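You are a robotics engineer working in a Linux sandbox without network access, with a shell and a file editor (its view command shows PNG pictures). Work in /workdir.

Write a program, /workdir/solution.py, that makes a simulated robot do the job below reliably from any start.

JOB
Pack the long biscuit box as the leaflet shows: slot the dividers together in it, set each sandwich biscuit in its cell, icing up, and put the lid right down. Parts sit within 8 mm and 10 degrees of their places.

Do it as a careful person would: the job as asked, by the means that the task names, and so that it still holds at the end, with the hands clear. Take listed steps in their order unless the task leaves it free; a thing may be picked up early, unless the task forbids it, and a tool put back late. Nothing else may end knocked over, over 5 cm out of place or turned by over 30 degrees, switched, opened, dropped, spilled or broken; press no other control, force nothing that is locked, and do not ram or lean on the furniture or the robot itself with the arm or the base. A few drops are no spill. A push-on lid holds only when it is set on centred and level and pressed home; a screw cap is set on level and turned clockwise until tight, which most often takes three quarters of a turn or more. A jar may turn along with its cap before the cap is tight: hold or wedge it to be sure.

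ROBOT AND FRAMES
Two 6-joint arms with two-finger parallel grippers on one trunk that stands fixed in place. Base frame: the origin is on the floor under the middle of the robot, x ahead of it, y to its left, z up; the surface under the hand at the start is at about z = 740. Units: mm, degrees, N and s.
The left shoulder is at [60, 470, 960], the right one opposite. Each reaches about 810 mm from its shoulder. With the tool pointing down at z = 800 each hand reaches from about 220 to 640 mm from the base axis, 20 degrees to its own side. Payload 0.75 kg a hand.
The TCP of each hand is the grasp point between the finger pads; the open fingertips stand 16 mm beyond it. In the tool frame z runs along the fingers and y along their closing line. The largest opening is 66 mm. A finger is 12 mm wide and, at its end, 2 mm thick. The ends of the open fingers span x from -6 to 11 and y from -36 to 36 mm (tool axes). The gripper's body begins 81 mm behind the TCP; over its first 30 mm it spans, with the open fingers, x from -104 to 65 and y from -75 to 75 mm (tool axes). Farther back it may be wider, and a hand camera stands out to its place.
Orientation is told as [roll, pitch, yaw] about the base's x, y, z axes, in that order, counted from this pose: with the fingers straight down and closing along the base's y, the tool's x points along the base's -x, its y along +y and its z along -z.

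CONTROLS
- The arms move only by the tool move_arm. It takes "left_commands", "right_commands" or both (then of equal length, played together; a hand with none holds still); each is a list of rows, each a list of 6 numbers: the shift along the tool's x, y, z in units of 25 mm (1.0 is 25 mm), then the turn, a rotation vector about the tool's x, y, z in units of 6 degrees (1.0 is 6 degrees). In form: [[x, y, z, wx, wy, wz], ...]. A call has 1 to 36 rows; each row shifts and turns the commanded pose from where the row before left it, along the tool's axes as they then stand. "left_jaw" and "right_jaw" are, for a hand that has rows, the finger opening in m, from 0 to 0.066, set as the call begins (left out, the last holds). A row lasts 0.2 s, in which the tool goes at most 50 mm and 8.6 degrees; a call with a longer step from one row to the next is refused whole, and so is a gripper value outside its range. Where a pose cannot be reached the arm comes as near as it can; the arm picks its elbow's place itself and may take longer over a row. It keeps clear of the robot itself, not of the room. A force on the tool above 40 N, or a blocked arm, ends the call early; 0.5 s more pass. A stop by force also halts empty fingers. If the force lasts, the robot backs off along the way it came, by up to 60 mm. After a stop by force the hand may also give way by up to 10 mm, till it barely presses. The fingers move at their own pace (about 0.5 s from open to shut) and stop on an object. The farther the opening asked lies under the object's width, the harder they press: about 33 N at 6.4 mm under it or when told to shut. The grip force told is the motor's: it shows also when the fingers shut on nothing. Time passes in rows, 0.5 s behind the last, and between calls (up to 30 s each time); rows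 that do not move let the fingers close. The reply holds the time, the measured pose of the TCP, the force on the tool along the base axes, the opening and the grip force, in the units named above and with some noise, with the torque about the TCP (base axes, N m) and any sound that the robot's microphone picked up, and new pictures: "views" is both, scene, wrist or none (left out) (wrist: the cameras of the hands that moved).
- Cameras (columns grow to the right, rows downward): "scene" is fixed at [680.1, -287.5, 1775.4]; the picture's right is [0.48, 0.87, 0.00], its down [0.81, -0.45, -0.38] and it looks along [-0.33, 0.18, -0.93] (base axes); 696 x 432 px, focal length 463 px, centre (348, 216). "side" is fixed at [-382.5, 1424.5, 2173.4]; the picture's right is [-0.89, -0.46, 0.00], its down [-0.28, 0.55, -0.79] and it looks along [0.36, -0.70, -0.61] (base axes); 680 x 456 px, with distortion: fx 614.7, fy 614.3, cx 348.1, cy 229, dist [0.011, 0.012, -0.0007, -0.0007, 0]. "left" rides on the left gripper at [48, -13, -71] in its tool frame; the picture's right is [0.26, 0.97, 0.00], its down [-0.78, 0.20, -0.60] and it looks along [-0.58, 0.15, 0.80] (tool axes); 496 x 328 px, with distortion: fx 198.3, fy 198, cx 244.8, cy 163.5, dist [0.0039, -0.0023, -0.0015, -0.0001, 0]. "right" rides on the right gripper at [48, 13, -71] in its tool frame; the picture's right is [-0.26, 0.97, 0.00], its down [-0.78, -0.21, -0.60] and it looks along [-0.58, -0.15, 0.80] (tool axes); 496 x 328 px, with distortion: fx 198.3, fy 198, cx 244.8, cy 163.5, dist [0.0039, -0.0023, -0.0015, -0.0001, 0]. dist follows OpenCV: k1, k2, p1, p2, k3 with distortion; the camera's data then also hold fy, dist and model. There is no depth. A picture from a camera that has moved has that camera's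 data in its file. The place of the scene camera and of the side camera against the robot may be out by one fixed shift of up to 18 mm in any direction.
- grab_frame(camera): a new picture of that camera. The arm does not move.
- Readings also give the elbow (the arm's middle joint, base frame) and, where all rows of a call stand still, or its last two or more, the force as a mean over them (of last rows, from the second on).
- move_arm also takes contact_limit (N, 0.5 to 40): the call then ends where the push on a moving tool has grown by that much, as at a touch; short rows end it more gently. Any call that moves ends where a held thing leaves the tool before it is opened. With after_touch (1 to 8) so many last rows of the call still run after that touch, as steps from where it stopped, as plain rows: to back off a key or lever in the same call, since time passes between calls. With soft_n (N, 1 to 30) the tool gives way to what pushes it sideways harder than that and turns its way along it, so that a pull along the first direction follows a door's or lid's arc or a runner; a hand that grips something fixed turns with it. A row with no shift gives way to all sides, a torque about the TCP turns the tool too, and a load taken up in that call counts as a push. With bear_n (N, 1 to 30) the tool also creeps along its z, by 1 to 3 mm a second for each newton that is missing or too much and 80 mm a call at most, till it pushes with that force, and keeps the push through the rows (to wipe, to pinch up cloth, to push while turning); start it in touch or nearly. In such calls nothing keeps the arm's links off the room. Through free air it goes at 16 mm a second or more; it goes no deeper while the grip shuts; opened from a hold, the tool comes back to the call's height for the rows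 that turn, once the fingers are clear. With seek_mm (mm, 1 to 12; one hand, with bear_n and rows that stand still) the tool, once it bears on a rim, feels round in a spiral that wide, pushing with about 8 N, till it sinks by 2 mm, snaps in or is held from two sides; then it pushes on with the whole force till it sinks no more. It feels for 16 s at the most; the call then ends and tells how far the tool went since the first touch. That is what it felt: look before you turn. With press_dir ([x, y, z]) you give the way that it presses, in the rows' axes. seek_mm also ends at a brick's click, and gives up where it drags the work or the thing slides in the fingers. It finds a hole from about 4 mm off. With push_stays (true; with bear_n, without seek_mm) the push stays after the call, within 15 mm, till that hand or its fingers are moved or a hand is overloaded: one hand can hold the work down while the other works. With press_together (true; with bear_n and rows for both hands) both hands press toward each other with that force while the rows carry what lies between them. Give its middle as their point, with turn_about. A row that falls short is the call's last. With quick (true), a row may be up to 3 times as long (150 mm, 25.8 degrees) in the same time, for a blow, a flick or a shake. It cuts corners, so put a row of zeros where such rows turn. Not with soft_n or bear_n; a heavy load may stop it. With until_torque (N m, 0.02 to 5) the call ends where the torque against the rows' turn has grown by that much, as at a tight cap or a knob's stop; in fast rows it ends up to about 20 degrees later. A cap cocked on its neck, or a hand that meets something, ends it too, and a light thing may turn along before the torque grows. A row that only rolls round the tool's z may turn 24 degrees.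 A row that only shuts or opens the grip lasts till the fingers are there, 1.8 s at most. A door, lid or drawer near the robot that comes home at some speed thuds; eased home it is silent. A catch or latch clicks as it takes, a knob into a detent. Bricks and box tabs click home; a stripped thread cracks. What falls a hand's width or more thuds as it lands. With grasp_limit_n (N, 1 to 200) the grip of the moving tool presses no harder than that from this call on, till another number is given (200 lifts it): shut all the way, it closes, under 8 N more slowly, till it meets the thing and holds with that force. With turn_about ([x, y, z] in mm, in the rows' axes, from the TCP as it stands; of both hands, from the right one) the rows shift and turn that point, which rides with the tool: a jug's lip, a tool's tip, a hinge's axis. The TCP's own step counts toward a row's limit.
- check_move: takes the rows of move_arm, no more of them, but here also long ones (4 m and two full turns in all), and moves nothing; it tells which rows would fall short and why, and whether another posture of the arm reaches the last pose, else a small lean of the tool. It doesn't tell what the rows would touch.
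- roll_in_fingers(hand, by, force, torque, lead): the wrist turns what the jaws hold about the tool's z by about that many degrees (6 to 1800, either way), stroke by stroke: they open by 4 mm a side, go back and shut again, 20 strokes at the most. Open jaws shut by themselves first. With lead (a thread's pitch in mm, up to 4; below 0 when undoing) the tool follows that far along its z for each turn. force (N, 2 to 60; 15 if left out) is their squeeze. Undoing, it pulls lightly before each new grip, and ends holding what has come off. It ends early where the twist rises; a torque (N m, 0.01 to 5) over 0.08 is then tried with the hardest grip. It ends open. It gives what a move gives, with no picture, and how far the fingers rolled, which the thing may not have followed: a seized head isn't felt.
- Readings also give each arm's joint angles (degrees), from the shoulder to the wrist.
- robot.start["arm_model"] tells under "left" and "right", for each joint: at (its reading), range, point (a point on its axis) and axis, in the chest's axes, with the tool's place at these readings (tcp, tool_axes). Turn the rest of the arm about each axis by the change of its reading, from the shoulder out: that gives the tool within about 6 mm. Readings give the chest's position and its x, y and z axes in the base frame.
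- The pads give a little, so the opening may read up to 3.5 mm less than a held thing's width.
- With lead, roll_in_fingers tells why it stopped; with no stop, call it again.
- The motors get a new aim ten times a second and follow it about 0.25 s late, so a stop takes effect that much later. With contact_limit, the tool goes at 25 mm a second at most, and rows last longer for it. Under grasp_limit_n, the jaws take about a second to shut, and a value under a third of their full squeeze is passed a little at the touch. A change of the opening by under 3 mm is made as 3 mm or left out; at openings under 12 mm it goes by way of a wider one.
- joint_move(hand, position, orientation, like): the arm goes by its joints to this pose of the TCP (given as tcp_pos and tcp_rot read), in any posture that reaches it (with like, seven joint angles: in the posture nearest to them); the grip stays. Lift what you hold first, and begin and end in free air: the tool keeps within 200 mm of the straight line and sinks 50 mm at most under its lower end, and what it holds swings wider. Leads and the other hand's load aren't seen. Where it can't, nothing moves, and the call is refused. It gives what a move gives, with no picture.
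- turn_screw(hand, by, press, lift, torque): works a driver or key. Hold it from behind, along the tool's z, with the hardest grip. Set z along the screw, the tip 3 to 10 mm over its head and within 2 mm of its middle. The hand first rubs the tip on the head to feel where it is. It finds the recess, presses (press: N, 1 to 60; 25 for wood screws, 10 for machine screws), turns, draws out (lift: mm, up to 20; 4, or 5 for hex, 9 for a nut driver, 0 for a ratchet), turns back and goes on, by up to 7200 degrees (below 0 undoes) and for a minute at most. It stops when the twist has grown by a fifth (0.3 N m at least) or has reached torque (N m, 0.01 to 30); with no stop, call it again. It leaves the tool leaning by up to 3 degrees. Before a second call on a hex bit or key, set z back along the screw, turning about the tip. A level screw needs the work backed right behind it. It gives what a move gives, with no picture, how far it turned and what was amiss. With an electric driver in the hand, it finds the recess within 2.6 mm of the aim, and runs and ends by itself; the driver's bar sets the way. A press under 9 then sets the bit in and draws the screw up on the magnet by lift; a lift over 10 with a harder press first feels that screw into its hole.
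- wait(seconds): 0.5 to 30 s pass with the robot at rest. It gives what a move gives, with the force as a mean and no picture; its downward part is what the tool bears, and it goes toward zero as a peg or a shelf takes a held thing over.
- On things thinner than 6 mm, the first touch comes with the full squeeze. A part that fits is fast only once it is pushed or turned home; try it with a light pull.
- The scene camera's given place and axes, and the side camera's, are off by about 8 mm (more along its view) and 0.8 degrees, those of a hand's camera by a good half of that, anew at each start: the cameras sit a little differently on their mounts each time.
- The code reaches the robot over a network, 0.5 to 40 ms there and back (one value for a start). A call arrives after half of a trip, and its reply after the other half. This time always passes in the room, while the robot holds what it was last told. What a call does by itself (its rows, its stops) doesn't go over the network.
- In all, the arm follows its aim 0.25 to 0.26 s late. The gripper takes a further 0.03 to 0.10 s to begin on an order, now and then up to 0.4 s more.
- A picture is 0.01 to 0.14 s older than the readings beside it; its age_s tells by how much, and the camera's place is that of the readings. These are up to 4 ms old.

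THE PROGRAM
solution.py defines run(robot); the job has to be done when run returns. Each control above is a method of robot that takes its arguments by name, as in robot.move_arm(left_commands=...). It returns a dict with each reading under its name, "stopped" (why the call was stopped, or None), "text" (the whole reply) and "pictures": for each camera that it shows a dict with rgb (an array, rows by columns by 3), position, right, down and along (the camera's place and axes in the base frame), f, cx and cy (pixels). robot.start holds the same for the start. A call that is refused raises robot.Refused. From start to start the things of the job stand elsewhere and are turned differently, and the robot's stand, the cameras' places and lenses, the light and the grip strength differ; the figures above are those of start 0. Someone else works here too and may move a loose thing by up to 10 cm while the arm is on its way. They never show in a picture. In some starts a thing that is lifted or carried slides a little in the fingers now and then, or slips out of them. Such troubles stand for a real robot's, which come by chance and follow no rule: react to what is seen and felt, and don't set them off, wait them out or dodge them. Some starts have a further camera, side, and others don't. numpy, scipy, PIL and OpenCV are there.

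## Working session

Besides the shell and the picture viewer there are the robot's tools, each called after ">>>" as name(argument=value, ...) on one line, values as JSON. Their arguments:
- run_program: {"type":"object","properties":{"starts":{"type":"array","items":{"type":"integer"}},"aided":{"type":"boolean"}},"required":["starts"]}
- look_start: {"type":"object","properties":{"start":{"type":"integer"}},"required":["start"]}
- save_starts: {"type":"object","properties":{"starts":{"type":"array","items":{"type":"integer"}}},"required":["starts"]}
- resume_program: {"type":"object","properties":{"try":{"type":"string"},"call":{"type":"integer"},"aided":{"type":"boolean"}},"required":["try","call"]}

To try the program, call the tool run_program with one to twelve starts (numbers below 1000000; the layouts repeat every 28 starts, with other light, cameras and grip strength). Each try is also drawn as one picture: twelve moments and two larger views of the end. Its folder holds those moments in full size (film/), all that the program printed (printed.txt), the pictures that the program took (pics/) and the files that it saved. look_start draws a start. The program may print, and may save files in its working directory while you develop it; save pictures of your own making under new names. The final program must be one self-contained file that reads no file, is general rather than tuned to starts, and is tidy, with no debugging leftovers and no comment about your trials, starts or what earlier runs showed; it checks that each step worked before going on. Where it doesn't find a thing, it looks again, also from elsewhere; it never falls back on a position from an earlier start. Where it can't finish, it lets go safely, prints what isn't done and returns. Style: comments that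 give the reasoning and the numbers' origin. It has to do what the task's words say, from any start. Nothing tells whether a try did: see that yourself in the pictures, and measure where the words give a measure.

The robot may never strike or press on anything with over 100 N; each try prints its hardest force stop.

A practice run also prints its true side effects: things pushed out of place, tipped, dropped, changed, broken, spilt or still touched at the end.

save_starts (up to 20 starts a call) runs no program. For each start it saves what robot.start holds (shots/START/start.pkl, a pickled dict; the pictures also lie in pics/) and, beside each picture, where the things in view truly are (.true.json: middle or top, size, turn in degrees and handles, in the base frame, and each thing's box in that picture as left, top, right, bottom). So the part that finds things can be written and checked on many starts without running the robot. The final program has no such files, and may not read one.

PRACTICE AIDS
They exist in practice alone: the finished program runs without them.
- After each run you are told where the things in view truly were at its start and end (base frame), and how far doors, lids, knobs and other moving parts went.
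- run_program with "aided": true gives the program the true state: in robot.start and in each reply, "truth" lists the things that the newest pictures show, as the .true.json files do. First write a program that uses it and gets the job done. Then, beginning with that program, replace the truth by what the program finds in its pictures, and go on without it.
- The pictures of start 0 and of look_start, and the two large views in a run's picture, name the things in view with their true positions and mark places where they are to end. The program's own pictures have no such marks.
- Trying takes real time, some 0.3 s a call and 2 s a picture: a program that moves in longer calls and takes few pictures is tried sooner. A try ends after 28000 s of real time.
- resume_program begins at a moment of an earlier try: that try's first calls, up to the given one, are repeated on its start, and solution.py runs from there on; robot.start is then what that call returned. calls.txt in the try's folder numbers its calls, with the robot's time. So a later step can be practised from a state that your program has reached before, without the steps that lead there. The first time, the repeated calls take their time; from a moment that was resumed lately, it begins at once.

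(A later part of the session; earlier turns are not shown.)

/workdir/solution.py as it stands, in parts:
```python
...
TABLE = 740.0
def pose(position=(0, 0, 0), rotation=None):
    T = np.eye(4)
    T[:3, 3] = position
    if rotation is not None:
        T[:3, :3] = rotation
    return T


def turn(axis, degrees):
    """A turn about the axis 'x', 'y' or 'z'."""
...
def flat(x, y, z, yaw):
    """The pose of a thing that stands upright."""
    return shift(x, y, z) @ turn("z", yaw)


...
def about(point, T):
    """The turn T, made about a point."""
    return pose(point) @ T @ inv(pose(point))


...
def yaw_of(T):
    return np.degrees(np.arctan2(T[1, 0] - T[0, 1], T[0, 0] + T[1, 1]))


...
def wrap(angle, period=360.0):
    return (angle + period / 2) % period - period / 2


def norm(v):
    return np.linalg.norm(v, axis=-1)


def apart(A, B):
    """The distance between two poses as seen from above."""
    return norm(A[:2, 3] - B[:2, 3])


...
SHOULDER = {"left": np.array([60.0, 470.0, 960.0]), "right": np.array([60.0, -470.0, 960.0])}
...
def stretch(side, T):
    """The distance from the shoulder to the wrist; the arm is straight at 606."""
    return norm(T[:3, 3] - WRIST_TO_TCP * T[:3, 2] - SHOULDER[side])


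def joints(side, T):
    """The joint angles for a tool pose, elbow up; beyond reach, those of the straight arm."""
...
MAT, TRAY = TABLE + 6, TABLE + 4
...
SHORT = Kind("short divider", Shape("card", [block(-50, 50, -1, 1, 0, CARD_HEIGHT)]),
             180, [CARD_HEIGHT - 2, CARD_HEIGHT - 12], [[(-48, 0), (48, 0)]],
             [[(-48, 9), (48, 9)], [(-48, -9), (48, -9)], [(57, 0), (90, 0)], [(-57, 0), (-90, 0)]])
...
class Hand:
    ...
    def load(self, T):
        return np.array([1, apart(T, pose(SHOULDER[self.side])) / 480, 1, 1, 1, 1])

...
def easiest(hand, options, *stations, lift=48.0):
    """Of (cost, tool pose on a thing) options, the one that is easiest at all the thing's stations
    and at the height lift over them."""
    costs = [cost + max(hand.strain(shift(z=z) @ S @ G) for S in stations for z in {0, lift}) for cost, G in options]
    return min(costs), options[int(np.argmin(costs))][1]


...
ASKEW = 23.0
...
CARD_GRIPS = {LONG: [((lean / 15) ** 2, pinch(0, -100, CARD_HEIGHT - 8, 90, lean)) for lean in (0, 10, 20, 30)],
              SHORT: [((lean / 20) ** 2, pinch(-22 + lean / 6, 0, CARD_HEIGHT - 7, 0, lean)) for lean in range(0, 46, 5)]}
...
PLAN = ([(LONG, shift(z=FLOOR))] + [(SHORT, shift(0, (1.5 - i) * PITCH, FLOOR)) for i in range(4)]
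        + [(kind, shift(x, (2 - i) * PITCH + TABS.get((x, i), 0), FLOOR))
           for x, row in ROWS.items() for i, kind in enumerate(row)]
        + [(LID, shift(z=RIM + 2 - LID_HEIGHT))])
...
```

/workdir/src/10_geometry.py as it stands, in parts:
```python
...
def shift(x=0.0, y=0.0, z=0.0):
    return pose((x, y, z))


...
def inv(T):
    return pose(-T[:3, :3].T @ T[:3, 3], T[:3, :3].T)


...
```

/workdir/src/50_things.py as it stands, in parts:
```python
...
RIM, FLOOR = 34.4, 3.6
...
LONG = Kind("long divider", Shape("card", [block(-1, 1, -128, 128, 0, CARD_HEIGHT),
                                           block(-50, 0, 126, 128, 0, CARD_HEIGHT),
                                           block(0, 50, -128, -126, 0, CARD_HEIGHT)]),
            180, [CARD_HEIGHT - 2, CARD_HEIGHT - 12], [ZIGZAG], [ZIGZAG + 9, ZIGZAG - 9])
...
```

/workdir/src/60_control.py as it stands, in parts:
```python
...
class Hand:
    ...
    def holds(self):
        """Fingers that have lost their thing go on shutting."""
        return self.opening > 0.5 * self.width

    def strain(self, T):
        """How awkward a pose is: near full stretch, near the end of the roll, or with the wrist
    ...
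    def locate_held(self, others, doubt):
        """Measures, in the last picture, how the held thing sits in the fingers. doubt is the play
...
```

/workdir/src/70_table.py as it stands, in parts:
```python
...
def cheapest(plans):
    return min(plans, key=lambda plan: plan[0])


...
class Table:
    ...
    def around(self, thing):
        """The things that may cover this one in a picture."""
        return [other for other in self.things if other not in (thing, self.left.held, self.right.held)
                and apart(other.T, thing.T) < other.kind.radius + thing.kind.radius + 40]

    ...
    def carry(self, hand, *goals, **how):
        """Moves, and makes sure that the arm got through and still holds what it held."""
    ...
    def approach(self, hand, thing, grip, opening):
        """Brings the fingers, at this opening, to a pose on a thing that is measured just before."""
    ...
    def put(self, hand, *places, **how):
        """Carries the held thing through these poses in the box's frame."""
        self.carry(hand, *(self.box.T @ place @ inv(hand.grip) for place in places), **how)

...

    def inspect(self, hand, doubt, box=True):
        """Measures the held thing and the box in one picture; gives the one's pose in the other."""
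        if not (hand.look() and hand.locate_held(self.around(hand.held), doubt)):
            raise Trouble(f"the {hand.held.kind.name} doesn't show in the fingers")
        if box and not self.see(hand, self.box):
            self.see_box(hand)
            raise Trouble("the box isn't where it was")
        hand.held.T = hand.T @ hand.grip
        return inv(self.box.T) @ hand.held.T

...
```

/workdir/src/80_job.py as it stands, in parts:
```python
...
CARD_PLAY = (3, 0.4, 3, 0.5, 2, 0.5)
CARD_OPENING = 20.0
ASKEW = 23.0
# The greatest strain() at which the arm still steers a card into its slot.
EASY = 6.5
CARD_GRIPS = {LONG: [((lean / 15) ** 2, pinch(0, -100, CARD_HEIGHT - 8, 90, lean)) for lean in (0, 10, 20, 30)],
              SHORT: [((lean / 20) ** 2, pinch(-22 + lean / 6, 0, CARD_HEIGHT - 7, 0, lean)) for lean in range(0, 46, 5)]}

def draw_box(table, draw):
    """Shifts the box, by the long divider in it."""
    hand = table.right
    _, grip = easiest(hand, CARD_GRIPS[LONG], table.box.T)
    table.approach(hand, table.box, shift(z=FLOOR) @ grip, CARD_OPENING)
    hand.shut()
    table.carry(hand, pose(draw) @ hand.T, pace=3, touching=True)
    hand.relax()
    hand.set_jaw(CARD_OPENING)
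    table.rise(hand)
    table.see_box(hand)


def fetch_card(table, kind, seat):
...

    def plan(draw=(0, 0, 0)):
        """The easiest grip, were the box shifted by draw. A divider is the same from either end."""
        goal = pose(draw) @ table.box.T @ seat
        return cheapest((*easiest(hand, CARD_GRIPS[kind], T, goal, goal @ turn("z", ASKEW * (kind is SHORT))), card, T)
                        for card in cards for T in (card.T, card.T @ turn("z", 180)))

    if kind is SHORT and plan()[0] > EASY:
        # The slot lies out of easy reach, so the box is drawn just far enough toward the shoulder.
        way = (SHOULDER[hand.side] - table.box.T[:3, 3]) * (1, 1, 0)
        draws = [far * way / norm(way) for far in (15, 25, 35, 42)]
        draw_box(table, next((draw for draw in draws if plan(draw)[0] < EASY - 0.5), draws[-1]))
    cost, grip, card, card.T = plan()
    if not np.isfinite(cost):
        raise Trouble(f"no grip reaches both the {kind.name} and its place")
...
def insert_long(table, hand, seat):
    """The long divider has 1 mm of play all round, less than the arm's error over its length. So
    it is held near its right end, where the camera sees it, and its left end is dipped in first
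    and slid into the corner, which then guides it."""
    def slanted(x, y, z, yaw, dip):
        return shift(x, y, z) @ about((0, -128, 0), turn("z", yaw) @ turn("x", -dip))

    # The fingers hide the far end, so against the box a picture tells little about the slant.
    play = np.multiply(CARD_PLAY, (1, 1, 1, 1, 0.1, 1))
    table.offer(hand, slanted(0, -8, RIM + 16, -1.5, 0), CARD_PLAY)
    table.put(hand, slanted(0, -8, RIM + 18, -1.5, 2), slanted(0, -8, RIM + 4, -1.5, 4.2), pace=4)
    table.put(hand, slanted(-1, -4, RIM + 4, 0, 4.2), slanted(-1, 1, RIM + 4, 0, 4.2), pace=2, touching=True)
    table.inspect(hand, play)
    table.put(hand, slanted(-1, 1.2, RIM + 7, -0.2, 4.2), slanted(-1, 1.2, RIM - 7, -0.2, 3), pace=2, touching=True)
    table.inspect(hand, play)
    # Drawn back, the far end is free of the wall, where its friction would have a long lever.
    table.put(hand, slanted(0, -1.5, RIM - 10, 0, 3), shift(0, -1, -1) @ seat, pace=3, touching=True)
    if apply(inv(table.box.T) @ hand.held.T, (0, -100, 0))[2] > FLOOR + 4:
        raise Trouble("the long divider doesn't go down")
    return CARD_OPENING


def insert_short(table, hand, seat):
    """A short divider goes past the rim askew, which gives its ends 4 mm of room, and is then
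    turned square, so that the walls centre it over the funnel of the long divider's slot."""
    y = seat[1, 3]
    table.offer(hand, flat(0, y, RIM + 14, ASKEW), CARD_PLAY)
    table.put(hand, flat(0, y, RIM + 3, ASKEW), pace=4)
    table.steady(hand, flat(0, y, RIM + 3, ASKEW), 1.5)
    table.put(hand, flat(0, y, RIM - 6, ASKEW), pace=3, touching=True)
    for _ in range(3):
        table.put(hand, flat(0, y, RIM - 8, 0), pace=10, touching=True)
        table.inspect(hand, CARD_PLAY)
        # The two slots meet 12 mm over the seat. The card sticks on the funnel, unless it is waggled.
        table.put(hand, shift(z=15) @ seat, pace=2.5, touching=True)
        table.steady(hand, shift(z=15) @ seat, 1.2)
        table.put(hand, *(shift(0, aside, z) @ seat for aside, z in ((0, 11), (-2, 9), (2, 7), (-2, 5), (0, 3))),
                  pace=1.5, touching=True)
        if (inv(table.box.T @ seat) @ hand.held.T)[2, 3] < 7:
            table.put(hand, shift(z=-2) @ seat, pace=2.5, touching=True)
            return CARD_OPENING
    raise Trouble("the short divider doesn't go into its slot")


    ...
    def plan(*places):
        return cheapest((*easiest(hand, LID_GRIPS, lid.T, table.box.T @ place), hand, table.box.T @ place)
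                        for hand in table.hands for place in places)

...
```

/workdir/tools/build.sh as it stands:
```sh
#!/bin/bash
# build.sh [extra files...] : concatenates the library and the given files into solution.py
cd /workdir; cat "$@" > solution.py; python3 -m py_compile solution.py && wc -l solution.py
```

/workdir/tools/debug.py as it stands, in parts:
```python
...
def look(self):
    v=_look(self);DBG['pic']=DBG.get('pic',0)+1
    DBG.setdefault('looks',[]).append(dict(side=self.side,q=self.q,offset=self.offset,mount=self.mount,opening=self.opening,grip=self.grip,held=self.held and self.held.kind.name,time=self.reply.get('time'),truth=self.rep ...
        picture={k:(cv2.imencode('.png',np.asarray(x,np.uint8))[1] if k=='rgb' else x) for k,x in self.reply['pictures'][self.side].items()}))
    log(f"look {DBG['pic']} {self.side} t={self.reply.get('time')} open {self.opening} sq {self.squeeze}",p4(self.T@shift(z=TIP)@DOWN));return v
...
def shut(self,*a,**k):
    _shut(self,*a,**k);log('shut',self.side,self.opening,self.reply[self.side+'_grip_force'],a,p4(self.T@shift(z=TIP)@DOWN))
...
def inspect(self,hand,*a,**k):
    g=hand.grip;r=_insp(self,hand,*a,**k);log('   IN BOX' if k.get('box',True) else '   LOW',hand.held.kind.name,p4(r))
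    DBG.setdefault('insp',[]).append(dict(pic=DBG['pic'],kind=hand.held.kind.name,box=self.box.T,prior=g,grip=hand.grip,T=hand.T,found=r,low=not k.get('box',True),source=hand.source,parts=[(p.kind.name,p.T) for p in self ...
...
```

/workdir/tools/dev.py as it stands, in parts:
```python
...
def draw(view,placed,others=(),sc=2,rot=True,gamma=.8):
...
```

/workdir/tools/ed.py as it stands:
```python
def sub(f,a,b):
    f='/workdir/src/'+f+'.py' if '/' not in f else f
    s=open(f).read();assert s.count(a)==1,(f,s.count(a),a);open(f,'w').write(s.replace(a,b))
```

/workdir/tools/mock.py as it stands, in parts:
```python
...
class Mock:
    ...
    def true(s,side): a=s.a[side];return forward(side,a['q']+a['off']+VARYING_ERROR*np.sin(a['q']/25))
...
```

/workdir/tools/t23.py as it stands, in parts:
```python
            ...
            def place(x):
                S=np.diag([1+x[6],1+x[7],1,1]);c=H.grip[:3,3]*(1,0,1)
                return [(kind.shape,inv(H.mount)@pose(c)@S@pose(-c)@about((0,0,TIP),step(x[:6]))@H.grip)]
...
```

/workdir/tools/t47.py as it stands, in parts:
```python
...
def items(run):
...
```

```bash
cd /workdir; cat runs/0[45]*/printed.txt | grep -i 'trouble' | sed 's/\[.*\]//' | sort | uniq -c | sort -rn | head -40; ls runs/059_start130; grep -v '^   fit' runs/059_start130/log.txt | cut -c1-190 | grep -n 'shut\|TROUBLE\|IN BOX\|-> box\|MEASURED' | sed -n 9,50p
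```

```text
     10 Trouble: the right arm can't reach .
      8 Trouble: the heart isn't where it was.
      6 Trouble: the flower isn't where it was.
      6 Trouble: the fingers don't get down to the flower.
      6 Trouble: no flower is to be seen.
      4 Trouble: the left arm has stopped short: stopped in row 1 (left hand): the held thing left the tool; the commanded pose is now the measured one.
      3 Trouble: the short divider doesn't show in the fingers.
      3 Trouble: the long divider has been moved.
      3 Trouble: the left arm can't reach .
      3 Trouble: the heart doesn't show in the fingers.
      3 Trouble: the flower doesn't show in its place.
      2 Trouble: the round biscuit isn't where it was.
      2 Trouble: the left arm has stopped short: it is held back.
      2 Trouble: the flower has slipped out of the fingers.
      1 Trouble: the short divider isn't where it was.
      1 Trouble: the round biscuit has slipped out of the fingers.
      1 Trouble: the round biscuit has caught on a wall.
      1 Trouble: the long divider has slipped out of the fingers.
      1 Trouble: the left arm has stopped short: stopped in row 5 (left hand): the held thing left the tool; the commanded pose is now the measured one.
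      1 Trouble: the heart has caught on a wall.
      1 Trouble: the flower has caught on a wall.
      1 Trouble: the fingers have missed the heart.
      1 Trouble: the fingers have missed the flower.
      1 Trouble: the box isn't where it was.
calls.txt
dbg.pkl
film
film.png
log.txt
pics
printed.txt
solution.py
37:shut right 0.9 33.2 (200.0,) [334.1 -486.8 760.1] yaw 72.03 tilt -0.07 -0.09
41:      -> box [435.8 -18.3 740.0] yaw -0.80 tilt 0.00 0.00 off [-1.61 -0.55 -0.21  5.79  1.25  0.48]
42:   IN BOX long divider [4.9 -10.0 50.6] yaw -1.43 tilt -0.40 -0.27
46:      -> box [436.3 -17.7 740.0] yaw -0.77 tilt 0.00 0.00 off [-1.61 -0.56 -0.23  5.82  1.12  0.49]
47:   IN BOX long divider [-0.3 -0.2 28.6] yaw -0.01 tilt -4.11 0.09
50:      -> box [435.4 -15.8 740.0] yaw -0.67 tilt 0.00 0.00 off [-1.62 -0.55 -0.22  5.8   1.19  0.5 ]
51:   IN BOX long divider [-1.2 -0.5 17.7] yaw -0.02 tilt -3.13 0.17
55:      -> box [432.1 -13.9 740.0] yaw -0.41 tilt 0.00 0.00 off [-1.62 -0.58 -0.21  6.34  1.45  0.56]
56:   MEASURED long divider [-0.6 0.5 0.1] yaw -0.19 tilt -0.10 0.46
73:shut right 1.2 32.5 (200.0,) [531.5 -313.2 762.7] yaw -7.19 tilt -0.08 -35.36
77:      -> box [433.2 -11.9 739.9] yaw -1.65 tilt 0.00 0.00 off [-1.61 -1.01 -0.32  7.49  1.73  0.76]
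78:   IN BOX short divider [-5.2 72.8 51.8] yaw 23.15 tilt 0.61 0.74
81:      -> box [433.1 -12.9 739.7] yaw -1.71 tilt 0.00 0.00 off [-1.61 -1.14 -0.29  7.84  2.26  0.59]
82:   IN BOX short divider [-0.7 75.6 47.4] yaw 22.71 tilt -0.26 0.33
87:TROUBLE the short divider doesn't show in the fingers
91:      -> box [435.0 -11.6 739.6] yaw -2.29 tilt 0.00 0.00 off [-1.61 -0.97 -0.34  7.38  1.49  0.82]
92:   IN BOX short divider [-6.5 80.9 53.2] yaw 23.04 tilt 1.12 0.13
95:      -> box [435.6 -11.8 739.6] yaw -2.27 tilt 0.00 0.00 off [-1.61 -1.   -0.32  7.49  1.7   0.74]
96:   IN BOX short divider [-2.3 77.7 46.4] yaw 23.37 tilt -0.27 0.49
101:TROUBLE the short divider doesn't show in the fingers
105:      -> box [437.5 -11.1 739.5] yaw -3.20 tilt 0.00 0.00 off [-1.61 -1.06 -0.32  7.58  1.97  0.68]
106:   IN BOX short divider [-6.9 78.1 54.2] yaw 23.39 tilt 1.02 0.49
109:      -> box [437.8 -11.3 739.4] yaw -3.24 tilt 0.00 0.00 off [-1.61 -1.07 -0.3   7.7   2.07  0.65]
110:   IN BOX short divider [-1.8 77.7 46.9] yaw 23.18 tilt 0.29 0.24
113:TROUBLE the right arm can't reach [420.  68. 797.]
117:      -> box [437.2 -11.7 739.4] yaw -3.27 tilt 0.00 0.00 off [-1.61 -1.08 -0.29  7.73  2.15  0.61]
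118:   IN BOX short divider [1.6 79.1 50.7] yaw 22.99 tilt 0.10 -0.42
121:TROUBLE the right arm can't reach [420.  68. 797.]
125:      -> box [437.2 -12.2 739.4] yaw -3.24 tilt 0.00 0.00 off [-1.61 -1.08 -0.28  7.77  2.21  0.58]
126:   IN BOX short divider [-0.4 77.8 48.1] yaw 22.85 tilt 0.01 0.23
129:TROUBLE the right arm can't reach [420.  67. 797.]
133:      -> box [437.2 -12.0 739.3] yaw -3.21 tilt 0.00 0.00 off [-1.61 -1.09 -0.28  7.79  2.25  0.57]
134:   IN BOX short divider [0.7 77.9 50.9] yaw 22.89 tilt -0.02 -0.18
137:TROUBLE the right arm can't reach [420.  67. 796.]
```

>>> look_start(start=17)

```text
time: 0.0
left_tcp_pos: [372.3, 296.8, 1010.1]
left_tcp_rot: [0.6, 0.9, -0.1]
left_contact_force: [0.2, 0.0, -0.2]
left_moment: [0.0, -0.03, -0.02]
left_opening: 66.1
left_grip_force: 0.0
left_joint angles: [29.1, 1.1, 0.0, 98.3, -0.1, 81.8, 28.9]
left_elbow: [117.1, 438.1, 1259.1]
right_tcp_pos: [349.8, -28.9, 983.3]
right_tcp_rot: [-1.1, 0.9, 0.5]
right_contact_force: [-0.3, 0.1, 0.1]
right_moment: [-0.01, 0.0, 0.01]
right_opening: 66.1
right_grip_force: 0.2
right_joint angles: [56.6, 38.6, 0.0, 46.5, 0.2, 96.3, 56.1]
right_elbow: [189.0, -274.7, 1157.0]
chest position: [0.0, 0.1, 959.8]
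chest axes: [[1.0, 0.0004, 0.0], [-0.0004, 1.0, 0.0], [0.0, 0.0, 1.0]]
pictures: runs/060_start17/pics/000_scene.png, runs/060_start17/pics/000_right.png, runs/060_start17/pics/000_left.png, runs/060_start17/pics/000_side.png
```

>>> look_start(start=14)

```text
time: 0.0
left_tcp_pos: [429.5, 359.4, 1046.1]
left_tcp_rot: [0.4, 1.1, 0.0]
left_contact_force: [-0.6, 0.0, -0.4]
left_moment: [0.01, 0.0, -0.02]
left_opening: 65.9
left_grip_force: 0.0
left_joint angles: [16.7, 5.9, 0.0, 85.3, 0.0, 90.0, 16.7]
left_elbow: [146.1, 444.2, 1251.9]
right_tcp_pos: [285.6, -36.3, 1048.6]
right_tcp_rot: [-1.0, 0.6, 0.5]
right_contact_force: [-0.1, 0.4, 0.6]
right_moment: [-0.02, 0.0, 0.01]
right_opening: 65.9
right_grip_force: 0.0
right_joint angles: [62.5, 29.2, 0.0, 50.2, 0.1, 101.8, 62.0]
right_elbow: [152.1, -293.7, 1192.9]
chest position: [0.0, -0.1, 960.1]
chest axes: [[1.0, 0.0, 0.0], [0.0, 1.0, 0.0], [0.0, 0.0, 1.0]]
pictures: runs/061_start14/pics/000_scene.png, runs/061_start14/pics/000_right.png, runs/061_start14/pics/000_left.png, runs/061_start14/pics/000_side.png
```

View /workdir/runs/060_start17/pics/000_scene.png

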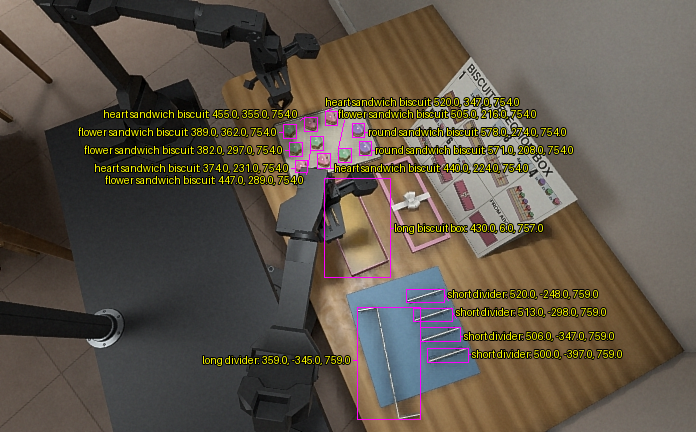

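```bash
cd /workdir; cat > tools/t53.py <<'EOF'
exec(open('solution.py').read())
import json,glob
np.set_printoptions(suppress=True,precision=1,linewidth=200)
class H(Hand):
    def __init__(s,side): s.side=side
hand=H('right')
for L in (4,14,18,17):
    th={}
    for f in glob.glob(f'shots/{L}/**/*.true.json',recursive=True):
        for t in json.load(open(f))['things']: th[(t['name'],tuple(np.round(t['centre'])))]=t
    b=next(t for k,t in th.items() if 'box' in k[0])
    B=flat(*b['centre'][:2],TABLE,wrap(b['yaw']+90,180))
    cards=[flat(*t['centre'][:2],MAT,wrap(t['yaw'],180)) for k,t in th.items() if 'short' in k[0]]
    seat=PLAN[1][1];way=(SHOULDER['right']-B[:3,3])*(1,1,0);way/=norm(way);out=[]
    for far,ang in ((0,0),(12,5),(18,7),(25,10),(8,7),(12,10),(16,14),(0,20)):
        Bn=pose(far*way)@B@about((0,-100,0),turn('z',ang));goal=Bn@seat
        c,G=min((easiest(hand,CARD_GRIPS[SHORT],T,goal,goal@turn('z',ASKEW)) for T in cards),key=lambda p:p[0])
        out.append(f"{c:4.1f}/{stretch('right',goal@G):.0f}/{joints('right',goal@G)[1]:.0f}/{np.degrees(np.arccos(-G[2,2])):.0f}({apart(B,Bn):.0f})")
    print(L,B[:2,3],round(yaw_of(B)),' '.join(out))
    print('    ',[(k[0][:6],int(k[1][0]),int(k[1][1])) for k in th if 'divider' not in k[0]])
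EOF
python3 tools/t53.py
```

```text
4 [445. -66.] -6  3.0/570/59/25(0)  1.2/560/55/15(19)  0.7/549/53/15(28)  0.3/544/51/10(39)  1.1/558/55/15(18)  0.6/556/54/10(27)  0.3/542/51/10(37)  0.3/540/51/10(35)
     [('long b', 445, -66), ('heart ', 457, 153), ('flower', 400, 288), ('round ', 593, 210), ('heart ', 466, 284), ('flower', 523, 148), ('flower', 396, 223), ('heart ', 531, 280), ('round ', 589, 144), ('flower', 461, 218), ('heart ', 391, 157)]
14 [374.   8.] 6  4.0/580/62/25(0)  1.9/570/58/15(19)  1.1/559/55/15(28)  0.5/554/54/10(39)  1.8/569/58/15(19)  1.0/556/55/15(27)  0.5/552/53/10(38)  0.4/550/53/10(35)
     [('long b', 374, 8), ('heart ', 375, 214), ('flower', 315, 349), ('round ', 510, 273), ('heart ', 381, 345), ('flower', 440, 210), ('flower', 312, 283), ('heart ', 447, 342), ('round ', 506, 207), ('flower', 378, 279), ('heart ', 309, 217)]
18 [438. -24.] -1  5.3/585/65/30(0)  2.5/565/58/25(19)  1.7/562/56/20(28)  0.9/556/55/15(39)  2.4/562/57/25(19)  1.5/558/56/20(27)  0.8/553/54/15(38)  0.7/550/53/15(35)
     [('long b', 438, -24), ('heart ', 441, 181), ('flower', 380, 315), ('round ', 576, 242), ('heart ', 446, 313), ('flower', 507, 178), ('flower', 378, 250), ('heart ', 512, 310), ('round ', 573, 176), ('flower', 444, 247), ('heart ', 375, 184)]
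17 [430.   6.] -3  inf/658/77/0(0)  5.5/587/66/30(19)  4.0/574/61/30(27)  2.5/565/58/25(39)  5.1/584/65/30(18)  3.6/570/60/30(27)  2.3/561/57/25(37)  2.0/556/56/25(35)
     [('long b', 430, 6), ('heart ', 440, 224), ('flower', 389, 362), ('round ', 578, 274), ('heart ', 455, 355), ('flower', 505, 216), ('flower', 382, 297), ('heart ', 520, 347), ('round ', 571, 208), ('flower', 447, 289), ('heart ', 374, 231)]
```

```bash
cd /workdir; cp -r src src_v059; cat > /tmp/e.py <<'EOF'
exec(open('/workdir/tools/ed.py').read())
sub('80_job','''# The greatest strain() at which the arm still steers a card into its slot.
EASY = 6.5
''','''# Up to this cost of a grip, the arm keeps some 25 mm of its reach in hand for steering a card.
EASY = 3.4
''')
sub('80_job','''def draw_box(table, draw):
    """Shifts the box, by the long divider in it."""
    hand = table.right
    _, grip = easiest(hand, CARD_GRIPS[LONG], table.box.T)
    table.approach(hand, table.box, shift(z=FLOOR) @ grip, CARD_OPENING)
    hand.shut()
    table.carry(hand, pose(draw) @ hand.T, pace=3, touching=True)
''','''def draw_box(table, goal):
    """Slides the box to another pose, by the long divider in it."""
    hand = table.right
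    _, grip = easiest(hand, CARD_GRIPS[LONG], table.box.T)
    table.approach(hand, table.box, shift(z=FLOOR) @ grip, CARD_OPENING)
    hand.shut()
    table.carry(hand, goal @ inv(table.box.T) @ hand.T, pace=3, touching=True)
''')
sub('80_job','''    def plan(draw=(0, 0, 0)):
        """The easiest grip, were the box shifted by draw. A divider is the same from either end."""
        goal = pose(draw) @ table.box.T @ seat
        return cheapest((*easiest(hand, CARD_GRIPS[kind], T, goal, goal @ turn("z", ASKEW * (kind is SHORT))), card, T)
                        for card in cards for T in (card.T, card.T @ turn("z", 180)))

    if kind is SHORT and plan()[0] > EASY:
        # The slot lies out of easy reach, so the box is drawn just far enough toward the shoulder.
        way = (SHOULDER[hand.side] - table.box.T[:3, 3]) * (1, 1, 0)
        draws = [far * way / norm(way) for far in (15, 25, 35, 42)]
        draw_box(table, next((draw for draw in draws if plan(draw)[0] < EASY - 0.5), draws[-1]))
    cost, grip, card, card.T = plan()
''','''    def plan(box):
        """The easiest grip, with the box at this pose. A divider is the same from either end."""
        goal = box @ seat
        return cheapest((*easiest(hand, CARD_GRIPS[kind], T, goal, goal @ turn("z", ASKEW * (kind is SHORT))), card, T)
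                        for card in cards for T in (card.T, card.T @ turn("z", 180)))

    if kind is SHORT and plan(table.box.T)[0] > EASY:
        # The slot lies out of easy reach, so the box is drawn and swung just far enough toward the
        # shoulder: its middle by 38 mm at the most, which still counts as in its place.
        way = (SHOULDER[hand.side] - table.box.T[:3, 3]) * (1, 1, 0)
        goals = [pose(20 * part * way / norm(way)) @ table.box.T @ about((0, -100, 0), turn("z", 12 * part))
                 for part in (0.5, 0.75, 1)]
        draw_box(table, next((goal for goal in goals if plan(goal)[0] < EASY - 1.2), goals[-1]))
    cost, grip, card, card.T = plan(table.box.T)
''')
sub('70_table','''    def inspect(self, hand, doubt, box=True):
        """Measures the held thing and the box in one picture; gives the one's pose in the other."""
        if not (hand.look() and hand.locate_held(self.around(hand.held), doubt)):
''','''    def inspect(self, hand, doubt, box=True, sunk=False):
        """Measures the held thing and the box in one picture; gives the one's pose in the other.
        A divider that is sunk in the box may not stand out there; its last measure then holds."""
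        if not (hand.look() and (hand.locate_held(self.around(hand.held), doubt) or sunk)):
''')
sub('80_job','''    table.inspect(hand, play)
    table.put(hand, slanted(-1, 1.2, RIM + 7''','''    table.inspect(hand, play, sunk=True)
    table.put(hand, slanted(-1, 1.2, RIM + 7''')
sub('80_job','''    table.inspect(hand, play)
    # Drawn back''','''    table.inspect(hand, play, sunk=True)
    # Drawn back''')
sub('80_job','''        table.inspect(hand, CARD_PLAY)
''','''        table.inspect(hand, CARD_PLAY, sunk=True)
''')
EOF
python3 /tmp/e.py; tools/build.sh src/*.py tools/debug.py
```

```text
1672 solution.py
```

>>> run_program(starts=[129,130,157,158,154,144,185,186])

```text
start 129: the program ran to its end; ended at 947 s after 520 calls; force stops 0; side effects: none; picture: runs/062_start129/film.png
truly, at the start (base frame, mm): long biscuit box middle [430.0, 6.0, 757.0], turned -93.0 degrees; long divider middle [359.0, -345.0, 759.0], turned -105.0 degrees; short divider middle [520.0, -248.0, 759.0], turned -8.0 degrees; short divider middle [513.0, -298.0, 759.0], turned -8.0 degrees; short divider middle [506.0, -347.0, 759.0], turned -8.0 degrees; short divider middle [500.0, -397.0, 759.0], turned -8.0 degrees; heart sandwich biscuit middle [440.0, 224.0, 754.0], turned -97.0 degrees; flower sandwich biscuit middle [389.0, 362.0, 754.0], turned -97.0 degrees; round sandwich biscuit middle [578.0, 274.0, 754.0], turned -97.0 degrees; heart sandwich biscuit middle [455.0, 355.0, 754.0], turned -97.0 degrees; flower sandwich biscuit middle [505.0, 216.0, 754.0], turned -97.0 degrees; flower sandwich biscuit middle [382.0, 297.0, 754.0], turned -97.0 degrees; heart sandwich biscuit middle [520.0, 347.0, 754.0], turned -97.0 degrees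; round sandwich biscuit middle [571.0, 208.0, 754.0], turned -97.0 degrees; flower sandwich biscuit middle [447.0, 289.0, 754.0], turned -97.0 degrees; heart sandwich biscuit middle [374.0, 231.0, 754.0], turned -97.0 degrees
truly, at the end (base frame, mm): long biscuit box middle [401.0, 1.0, 757.0], turned -81.0 degrees; long divider middle [401.0, 1.0, 757.0], turned -81.0 degrees; short divider middle [414.0, -75.0, 757.0], turned 9.0 degrees; short divider middle [389.0, 79.0, 757.0], turned 3.0 degrees; short divider middle [397.0, 27.0, 757.0], turned 7.0 degrees; short divider middle [406.0, -24.0, 757.0], turned 7.0 degrees; heart sandwich biscuit middle [391.0, -104.0, 754.0], turned -81.0 degrees; flower sandwich biscuit middle [417.0, 56.0, 754.0], turned -82.0 degrees; round sandwich biscuit middle [426.0, 7.0, 754.0], turned -81.0 degrees; heart sandwich biscuit middle [409.0, 107.0, 754.0], turned -81.0 degrees; flower sandwich biscuit middle [381.0, -54.0, 754.0], turned -82.0 degrees; flower sandwich biscuit middle [358.0, 98.0, 754.0], turned -81.0 degrees; heart sandwich biscuit middle [432.0, -46.0, 754.0], turned -81.0 degrees; round sandwich biscuit middle [375.0, -2.0, 754.0], turned -81.0 degrees; flower sandwich biscuit middle [442.0, -97.0, 754.0], turned -80.0 degrees; heart sandwich biscuit middle [365.0, 50.0, 754.0], turned -83.0 degrees
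The box is packed and its lid is down.

start 130: the program ran to its end; ended at 887 s after 492 calls; force stops 0; side effects: none; picture: runs/062_start130/film.png
truly, at the start (base frame, mm): long biscuit box middle [438.0, -24.0, 757.0], turned -91.0 degrees; long divider middle [365.0, -400.0, 759.0], turned -107.0 degrees; short divider middle [541.0, -317.0, 759.0], turned -6.0 degrees; short divider middle [535.0, -367.0, 759.0], turned -6.0 degrees; short divider middle [530.0, -417.0, 759.0], turned -6.0 degrees; short divider middle [524.0, -466.0, 759.0], turned -6.0 degrees; heart sandwich biscuit middle [441.0, 181.0, 754.0], turned -92.0 degrees; flower sandwich biscuit middle [381.0, 315.0, 754.0], turned -92.0 degrees; round sandwich biscuit middle [576.0, 242.0, 754.0], turned -92.0 degrees; heart sandwich biscuit middle [446.0, 313.0, 754.0], turned -92.0 degrees; flower sandwich biscuit middle [507.0, 178.0, 754.0], turned -92.0 degrees; flower sandwich biscuit middle [378.0, 249.0, 754.0], turned -92.0 degrees; heart sandwich biscuit middle [512.0, 310.0, 754.0], turned -92.0 degrees; round sandwich biscuit middle [573.0, 176.0, 754.0], turned -92.0 degrees; flower sandwich biscuit middle [444.0, 247.0, 754.0], turned -92.0 degrees; heart sandwich biscuit middle [375.0, 184.0, 754.0], turned -92.0 degrees
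truly, at the end (base frame, mm): long biscuit box middle [413.0, -27.0, 757.0], turned -80.0 degrees; long divider middle [413.0, -26.0, 757.0], turned -80.0 degrees; short divider middle [427.0, -103.0, 757.0], turned 9.0 degrees; short divider middle [418.0, -52.0, 757.0], turned 11.0 degrees; short divider middle [400.0, 50.0, 757.0], turned 9.0 degrees; short divider middle [409.0, -1.0, 757.0], turned 3.0 degrees; heart sandwich biscuit middle [404.0, -133.0, 754.0], turned -81.0 degrees; flower sandwich biscuit middle [429.0, 28.0, 754.0], turned -80.0 degrees; round sandwich biscuit middle [442.0, -24.0, 754.0], turned -81.0 degrees; heart sandwich biscuit middle [419.0, 82.0, 754.0], turned -81.0 degrees; flower sandwich biscuit middle [397.0, -83.0, 754.0], turned -80.0 degrees; flower sandwich biscuit middle [370.0, 69.0, 754.0], turned -80.0 degrees; heart sandwich biscuit middle [447.0, -72.0, 754.0], turned -82.0 degrees; round sandwich biscuit middle [387.0, -28.0, 754.0], turned -81.0 degrees; flower sandwich biscuit middle [455.0, -125.0, 754.0], turned -80.0 degrees; heart sandwich biscuit middle [379.0, 21.0, 754.0], turned -81.0 degrees
The box is packed and its lid is down.

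start 157: the program ran to its end; ended at 982 s after 553 calls; force stops 0; side effects: none; picture: runs/062_start157/film.png
truly, at the start (base frame, mm): long biscuit box middle [430.0, 6.0, 757.0], turned -93.0 degrees; long divider middle [359.0, -345.0, 759.0], turned -105.0 degrees; short divider middle [520.0, -249.0, 759.0], turned -8.0 degrees; short divider middle [513.0, -298.0, 759.0], turned -8.0 degrees; short divider middle [506.0, -348.0, 759.0], turned -8.0 degrees; short divider middle [499.0, -397.0, 759.0], turned -8.0 degrees; heart sandwich biscuit middle [440.0, 224.0, 754.0], turned -97.0 degrees; flower sandwich biscuit middle [389.0, 362.0, 754.0], turned -97.0 degrees; round sandwich biscuit middle [578.0, 274.0, 754.0], turned -97.0 degrees; heart sandwich biscuit middle [455.0, 355.0, 754.0], turned -97.0 degrees; flower sandwich biscuit middle [505.0, 216.0, 754.0], turned -97.0 degrees; flower sandwich biscuit middle [382.0, 297.0, 754.0], turned -97.0 degrees; heart sandwich biscuit middle [520.0, 347.0, 754.0], turned -97.0 degrees; round sandwich biscuit middle [571.0, 208.0, 754.0], turned -97.0 degrees; flower sandwich biscuit middle [447.0, 289.0, 754.0], turned -97.0 degrees; heart sandwich biscuit middle [374.0, 231.0, 754.0], turned -97.0 degrees
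truly, at the end (base frame, mm): long biscuit box middle [403.0, 1.0, 757.0], turned -81.0 degrees; long divider middle [404.0, 1.0, 757.0], turned -81.0 degrees; short divider middle [416.0, -76.0, 757.0], turned 9.0 degrees; short divider middle [408.0, -24.0, 757.0], turned 9.0 degrees; short divider middle [392.0, 78.0, 757.0], turned 8.0 degrees; short divider middle [400.0, 27.0, 757.0], turned 9.0 degrees; heart sandwich biscuit middle [394.0, -106.0, 754.0], turned -81.0 degrees; flower sandwich biscuit middle [421.0, 58.0, 754.0], turned -81.0 degrees; round sandwich biscuit middle [428.0, 5.0, 754.0], turned -80.0 degrees; heart sandwich biscuit middle [413.0, 108.0, 754.0], turned -82.0 degrees; flower sandwich biscuit middle [385.0, -54.0, 754.0], turned -81.0 degrees; flower sandwich biscuit middle [360.0, 100.0, 754.0], turned -80.0 degrees; heart sandwich biscuit middle [433.0, -45.0, 754.0], turned -81.0 degrees; round sandwich biscuit middle [377.0, -3.0, 754.0], turned -81.0 degrees; flower sandwich biscuit middle [442.0, -97.0, 754.0], turned -81.0 degrees; heart sandwich biscuit middle [366.0, 50.0, 754.0], turned -82.0 degrees
Trouble: the left arm can't reach [629. -23. 812.].
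Trouble: the lid doesn't go down.
The box is packed and its lid is down.

start 158: the program ran to its end; ended at 903 s after 503 calls; force stops 0; side effects: none; picture: runs/062_start158/film.png
truly, at the start (base frame, mm): long biscuit box middle [438.0, -24.0, 757.0], turned -91.0 degrees; long divider middle [365.0, -400.0, 759.0], turned -107.0 degrees; short divider middle [541.0, -317.0, 759.0], turned -6.0 degrees; short divider middle [535.0, -367.0, 759.0], turned -6.0 degrees; short divider middle [530.0, -417.0, 759.0], turned -6.0 degrees; short divider middle [524.0, -466.0, 759.0], turned -6.0 degrees; heart sandwich biscuit middle [441.0, 181.0, 754.0], turned -92.0 degrees; flower sandwich biscuit middle [381.0, 315.0, 754.0], turned -92.0 degrees; round sandwich biscuit middle [576.0, 242.0, 754.0], turned -92.0 degrees; heart sandwich biscuit middle [446.0, 313.0, 754.0], turned -92.0 degrees; flower sandwich biscuit middle [507.0, 178.0, 754.0], turned -92.0 degrees; flower sandwich biscuit middle [378.0, 249.0, 754.0], turned -92.0 degrees; heart sandwich biscuit middle [512.0, 310.0, 754.0], turned -92.0 degrees; round sandwich biscuit middle [573.0, 176.0, 754.0], turned -92.0 degrees; flower sandwich biscuit middle [444.0, 247.0, 754.0], turned -92.0 degrees; heart sandwich biscuit middle [375.0, 184.0, 754.0], turned -92.0 degrees
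truly, at the end (base frame, mm): long biscuit box middle [419.0, -27.0, 757.0], turned -81.0 degrees; long divider middle [420.0, -26.0, 757.0], turned -80.0 degrees; short divider middle [433.0, -103.0, 757.0], turned 9.0 degrees; short divider middle [425.0, -51.0, 757.0], turned 12.0 degrees; short divider middle [407.0, 51.0, 757.0], turned 8.0 degrees; short divider middle [416.0, 0.0, 757.0], turned 9.0 degrees; heart sandwich biscuit middle [410.0, -132.0, 754.0], turned -79.0 degrees; flower sandwich biscuit middle [438.0, 30.0, 754.0], turned -80.0 degrees; round sandwich biscuit middle [448.0, -22.0, 754.0], turned -80.0 degrees; heart sandwich biscuit middle [425.0, 81.0, 754.0], turned -82.0 degrees; flower sandwich biscuit middle [403.0, -82.0, 754.0], turned -80.0 degrees; flower sandwich biscuit middle [377.0, 71.0, 754.0], turned -81.0 degrees; heart sandwich biscuit middle [454.0, -72.0, 754.0], turned -83.0 degrees; round sandwich biscuit middle [396.0, -31.0, 754.0], turned -81.0 degrees; flower sandwich biscuit middle [462.0, -123.0, 754.0], turned -79.0 degrees; heart sandwich biscuit middle [385.0, 21.0, 754.0], turned -80.0 degrees
Trouble: the short divider doesn't go into its slot.
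The box is packed and its lid is down.

start 154: the program ran to its end; ended at 825 s after 465 calls; force stops 0; side effects: none; picture: runs/062_start154/film.png
truly, at the start (base frame, mm): long biscuit box middle [374.0, 8.0, 757.0], turned -84.0 degrees; long divider middle [343.0, -357.0, 759.0], turned -83.0 degrees; short divider middle [464.0, -267.0, 759.0], turned 7.0 degrees; short divider middle [469.0, -317.0, 759.0], turned 7.0 degrees; short divider middle [475.0, -366.0, 759.0], turned 7.0 degrees; short divider middle [481.0, -416.0, 759.0], turned 7.0 degrees; heart sandwich biscuit middle [374.0, 214.0, 754.0], turned -93.0 degrees; flower sandwich biscuit middle [315.0, 349.0, 754.0], turned -93.0 degrees; round sandwich biscuit middle [510.0, 273.0, 754.0], turned -93.0 degrees; heart sandwich biscuit middle [381.0, 346.0, 754.0], turned -93.0 degrees; flower sandwich biscuit middle [440.0, 210.0, 754.0], turned -93.0 degrees; flower sandwich biscuit middle [312.0, 283.0, 754.0], turned -93.0 degrees; heart sandwich biscuit middle [447.0, 342.0, 754.0], turned -93.0 degrees; round sandwich biscuit middle [506.0, 207.0, 754.0], turned -93.0 degrees; flower sandwich biscuit middle [378.0, 280.0, 754.0], turned -93.0 degrees; heart sandwich biscuit middle [309.0, 217.0, 754.0], turned -93.0 degrees
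truly, at the end (base frame, mm): long biscuit box middle [361.0, -8.0, 757.0], turned -77.0 degrees; long divider middle [361.0, -7.0, 757.0], turned -77.0 degrees; short divider middle [343.0, 69.0, 757.0], turned 13.0 degrees; short divider middle [379.0, -83.0, 757.0], turned 13.0 degrees; short divider middle [355.0, 18.0, 757.0], turned 13.0 degrees; short divider middle [367.0, -32.0, 757.0], turned 14.0 degrees; heart sandwich biscuit middle [323.0, 38.0, 754.0], turned -79.0 degrees; flower sandwich biscuit middle [373.0, 52.0, 754.0], turned -78.0 degrees; round sandwich biscuit middle [387.0, -1.0, 754.0], turned -77.0 degrees; heart sandwich biscuit middle [363.0, 103.0, 754.0], turned -76.0 degrees; flower sandwich biscuit middle [347.0, -63.0, 754.0], turned -77.0 degrees; flower sandwich biscuit middle [312.0, 89.0, 754.0], turned -77.0 degrees; heart sandwich biscuit middle [397.0, -51.0, 754.0], turned -76.0 degrees; round sandwich biscuit middle [335.0, -11.0, 754.0], turned -77.0 degrees; flower sandwich biscuit middle [411.0, -102.0, 754.0], turned -78.0 degrees; heart sandwich biscuit middle [358.0, -112.0, 754.0], turned -76.0 degrees
The box is packed and its lid is down.

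start 144: the program ran to its end; ended at 929 s after 527 calls; force stops 0; side effects: none; picture: runs/062_start144/film.png
truly, at the start (base frame, mm): long biscuit box middle [445.0, -66.0, 757.0], turned -95.0 degrees; long divider middle [424.0, -367.0, 759.0], turned -90.0 degrees; short divider middle [554.0, -293.0, 759.0], turned 0.0 degrees; short divider middle [554.0, -343.0, 759.0], turned 0.0 degrees; short divider middle [553.0, -393.0, 759.0], turned 0.0 degrees; short divider middle [553.0, -443.0, 759.0], turned 0.0 degrees; heart sandwich biscuit middle [457.0, 153.0, 754.0], turned -94.0 degrees; flower sandwich biscuit middle [400.0, 289.0, 754.0], turned -94.0 degrees; round sandwich biscuit middle [593.0, 210.0, 754.0], turned -94.0 degrees; heart sandwich biscuit middle [465.0, 285.0, 754.0], turned -94.0 degrees; flower sandwich biscuit middle [523.0, 149.0, 754.0], turned -94.0 degrees; flower sandwich biscuit middle [395.0, 223.0, 754.0], turned -94.0 degrees; heart sandwich biscuit middle [531.0, 280.0, 754.0], turned -94.0 degrees; round sandwich biscuit middle [589.0, 144.0, 754.0], turned -94.0 degrees; flower sandwich biscuit middle [461.0, 219.0, 754.0], turned -94.0 degrees; heart sandwich biscuit middle [391.0, 157.0, 754.0], turned -94.0 degrees
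truly, at the end (base frame, mm): long biscuit box middle [449.0, -53.0, 757.0], turned -96.0 degrees; long divider middle [449.0, -52.0, 757.0], turned -96.0 degrees; short divider middle [440.0, -130.0, 757.0], turned -7.0 degrees; short divider middle [457.0, 25.0, 757.0], turned -7.0 degrees; short divider middle [445.0, -78.0, 757.0], turned -6.0 degrees; short divider middle [451.0, -26.0, 757.0], turned -4.0 degrees; heart sandwich biscuit middle [429.0, 1.0, 754.0], turned -97.0 degrees; flower sandwich biscuit middle [463.0, -158.0, 754.0], turned -96.0 degrees; round sandwich biscuit middle [476.0, -56.0, 754.0], turned -95.0 degrees; heart sandwich biscuit middle [484.0, 48.0, 754.0], turned -97.0 degrees; flower sandwich biscuit middle [481.0, -6.0, 754.0], turned -97.0 degrees; flower sandwich biscuit middle [432.0, 52.0, 754.0], turned -97.0 degrees; heart sandwich biscuit middle [469.0, -108.0, 754.0], turned -96.0 degrees; round sandwich biscuit middle [425.0, -50.0, 754.0], turned -96.0 degrees; flower sandwich biscuit middle [417.0, -101.0, 754.0], turned -95.0 degrees; heart sandwich biscuit middle [413.0, -153.0, 754.0], turned -97.0 degrees
The box is packed and its lid is down.

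start 185: the program ran to its end; ended at 939 s after 511 calls; force stops 0; side effects: none; picture: runs/062_start185/film.png
truly, at the start (base frame, mm): long biscuit box middle [430.0, 6.0, 757.0], turned -93.0 degrees; long divider middle [359.0, -345.0, 759.0], turned -105.0 degrees; short divider middle [520.0, -249.0, 759.0], turned -8.0 degrees; short divider middle [513.0, -298.0, 759.0], turned -8.0 degrees; short divider middle [506.0, -348.0, 759.0], turned -8.0 degrees; short divider middle [499.0, -397.0, 759.0], turned -8.0 degrees; heart sandwich biscuit middle [440.0, 224.0, 754.0], turned -97.0 degrees; flower sandwich biscuit middle [389.0, 362.0, 754.0], turned -97.0 degrees; round sandwich biscuit middle [578.0, 274.0, 754.0], turned -97.0 degrees; heart sandwich biscuit middle [455.0, 355.0, 754.0], turned -97.0 degrees; flower sandwich biscuit middle [505.0, 216.0, 754.0], turned -97.0 degrees; flower sandwich biscuit middle [382.0, 297.0, 754.0], turned -97.0 degrees; heart sandwich biscuit middle [520.0, 347.0, 754.0], turned -97.0 degrees; round sandwich biscuit middle [571.0, 208.0, 754.0], turned -97.0 degrees; flower sandwich biscuit middle [447.0, 289.0, 754.0], turned -97.0 degrees; heart sandwich biscuit middle [374.0, 231.0, 754.0], turned -97.0 degrees
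truly, at the end (base frame, mm): long biscuit box middle [399.0, -3.0, 757.0], turned -82.0 degrees; long divider middle [400.0, -3.0, 757.0], turned -81.0 degrees; short divider middle [411.0, -80.0, 757.0], turned 8.0 degrees; short divider middle [388.0, 74.0, 757.0], turned 9.0 degrees; short divider middle [404.0, -28.0, 757.0], turned 8.0 degrees; short divider middle [396.0, 23.0, 757.0], turned 10.0 degrees; heart sandwich biscuit middle [386.0, -108.0, 754.0], turned -81.0 degrees; flower sandwich biscuit middle [416.0, 54.0, 754.0], turned -82.0 degrees; round sandwich biscuit middle [426.0, 1.0, 754.0], turned -82.0 degrees; heart sandwich biscuit middle [409.0, 105.0, 754.0], turned -81.0 degrees; flower sandwich biscuit middle [380.0, -57.0, 754.0], turned -81.0 degrees; flower sandwich biscuit middle [358.0, 95.0, 754.0], turned -82.0 degrees; heart sandwich biscuit middle [431.0, -51.0, 754.0], turned -85.0 degrees; round sandwich biscuit middle [373.0, -6.0, 754.0], turned -81.0 degrees; flower sandwich biscuit middle [439.0, -101.0, 754.0], turned -81.0 degrees; heart sandwich biscuit middle [365.0, 47.0, 754.0], turned -84.0 degrees
The box is packed and its lid is down.

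start 186: the program ran to its end; ended at 929 s after 502 calls; force stops 0; side effects: none; picture: runs/062_start186/film.png
truly, at the start (base frame, mm): long biscuit box middle [438.0, -24.0, 757.0], turned -91.0 degrees; long divider middle [365.0, -400.0, 759.0], turned -107.0 degrees; short divider middle [541.0, -317.0, 759.0], turned -6.0 degrees; short divider middle [535.0, -367.0, 759.0], turned -6.0 degrees; short divider middle [530.0, -417.0, 759.0], turned -6.0 degrees; short divider middle [524.0, -466.0, 759.0], turned -6.0 degrees; heart sandwich biscuit middle [441.0, 181.0, 754.0], turned -92.0 degrees; flower sandwich biscuit middle [381.0, 315.0, 754.0], turned -92.0 degrees; round sandwich biscuit middle [576.0, 242.0, 754.0], turned -92.0 degrees; heart sandwich biscuit middle [446.0, 313.0, 754.0], turned -92.0 degrees; flower sandwich biscuit middle [507.0, 178.0, 754.0], turned -92.0 degrees; flower sandwich biscuit middle [378.0, 249.0, 754.0], turned -92.0 degrees; heart sandwich biscuit middle [512.0, 310.0, 754.0], turned -92.0 degrees; round sandwich biscuit middle [573.0, 176.0, 754.0], turned -92.0 degrees; flower sandwich biscuit middle [444.0, 247.0, 754.0], turned -92.0 degrees; heart sandwich biscuit middle [375.0, 184.0, 754.0], turned -92.0 degrees
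truly, at the end (base frame, mm): long biscuit box middle [414.0, -26.0, 757.0], turned -80.0 degrees; long divider middle [413.0, -25.0, 757.0], turned -80.0 degrees; short divider middle [426.0, -102.0, 757.0], turned 10.0 degrees; short divider middle [418.0, -51.0, 757.0], turned 11.0 degrees; short divider middle [399.0, 51.0, 757.0], turned 11.0 degrees; short divider middle [408.0, 0.0, 757.0], turned 12.0 degrees; heart sandwich biscuit middle [405.0, -132.0, 754.0], turned -80.0 degrees; flower sandwich biscuit middle [429.0, 31.0, 754.0], turned -81.0 degrees; round sandwich biscuit middle [440.0, -21.0, 754.0], turned -80.0 degrees; heart sandwich biscuit middle [421.0, 82.0, 754.0], turned -80.0 degrees; flower sandwich biscuit middle [398.0, -82.0, 754.0], turned -80.0 degrees; flower sandwich biscuit middle [370.0, 71.0, 754.0], turned -80.0 degrees; heart sandwich biscuit middle [447.0, -71.0, 754.0], turned -82.0 degrees; round sandwich biscuit middle [389.0, -32.0, 754.0], turned -81.0 degrees; flower sandwich biscuit middle [454.0, -122.0, 754.0], turned -77.0 degrees; heart sandwich biscuit middle [379.0, 22.0, 754.0], turned -81.0 degrees
The box is packed and its lid is down.
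```

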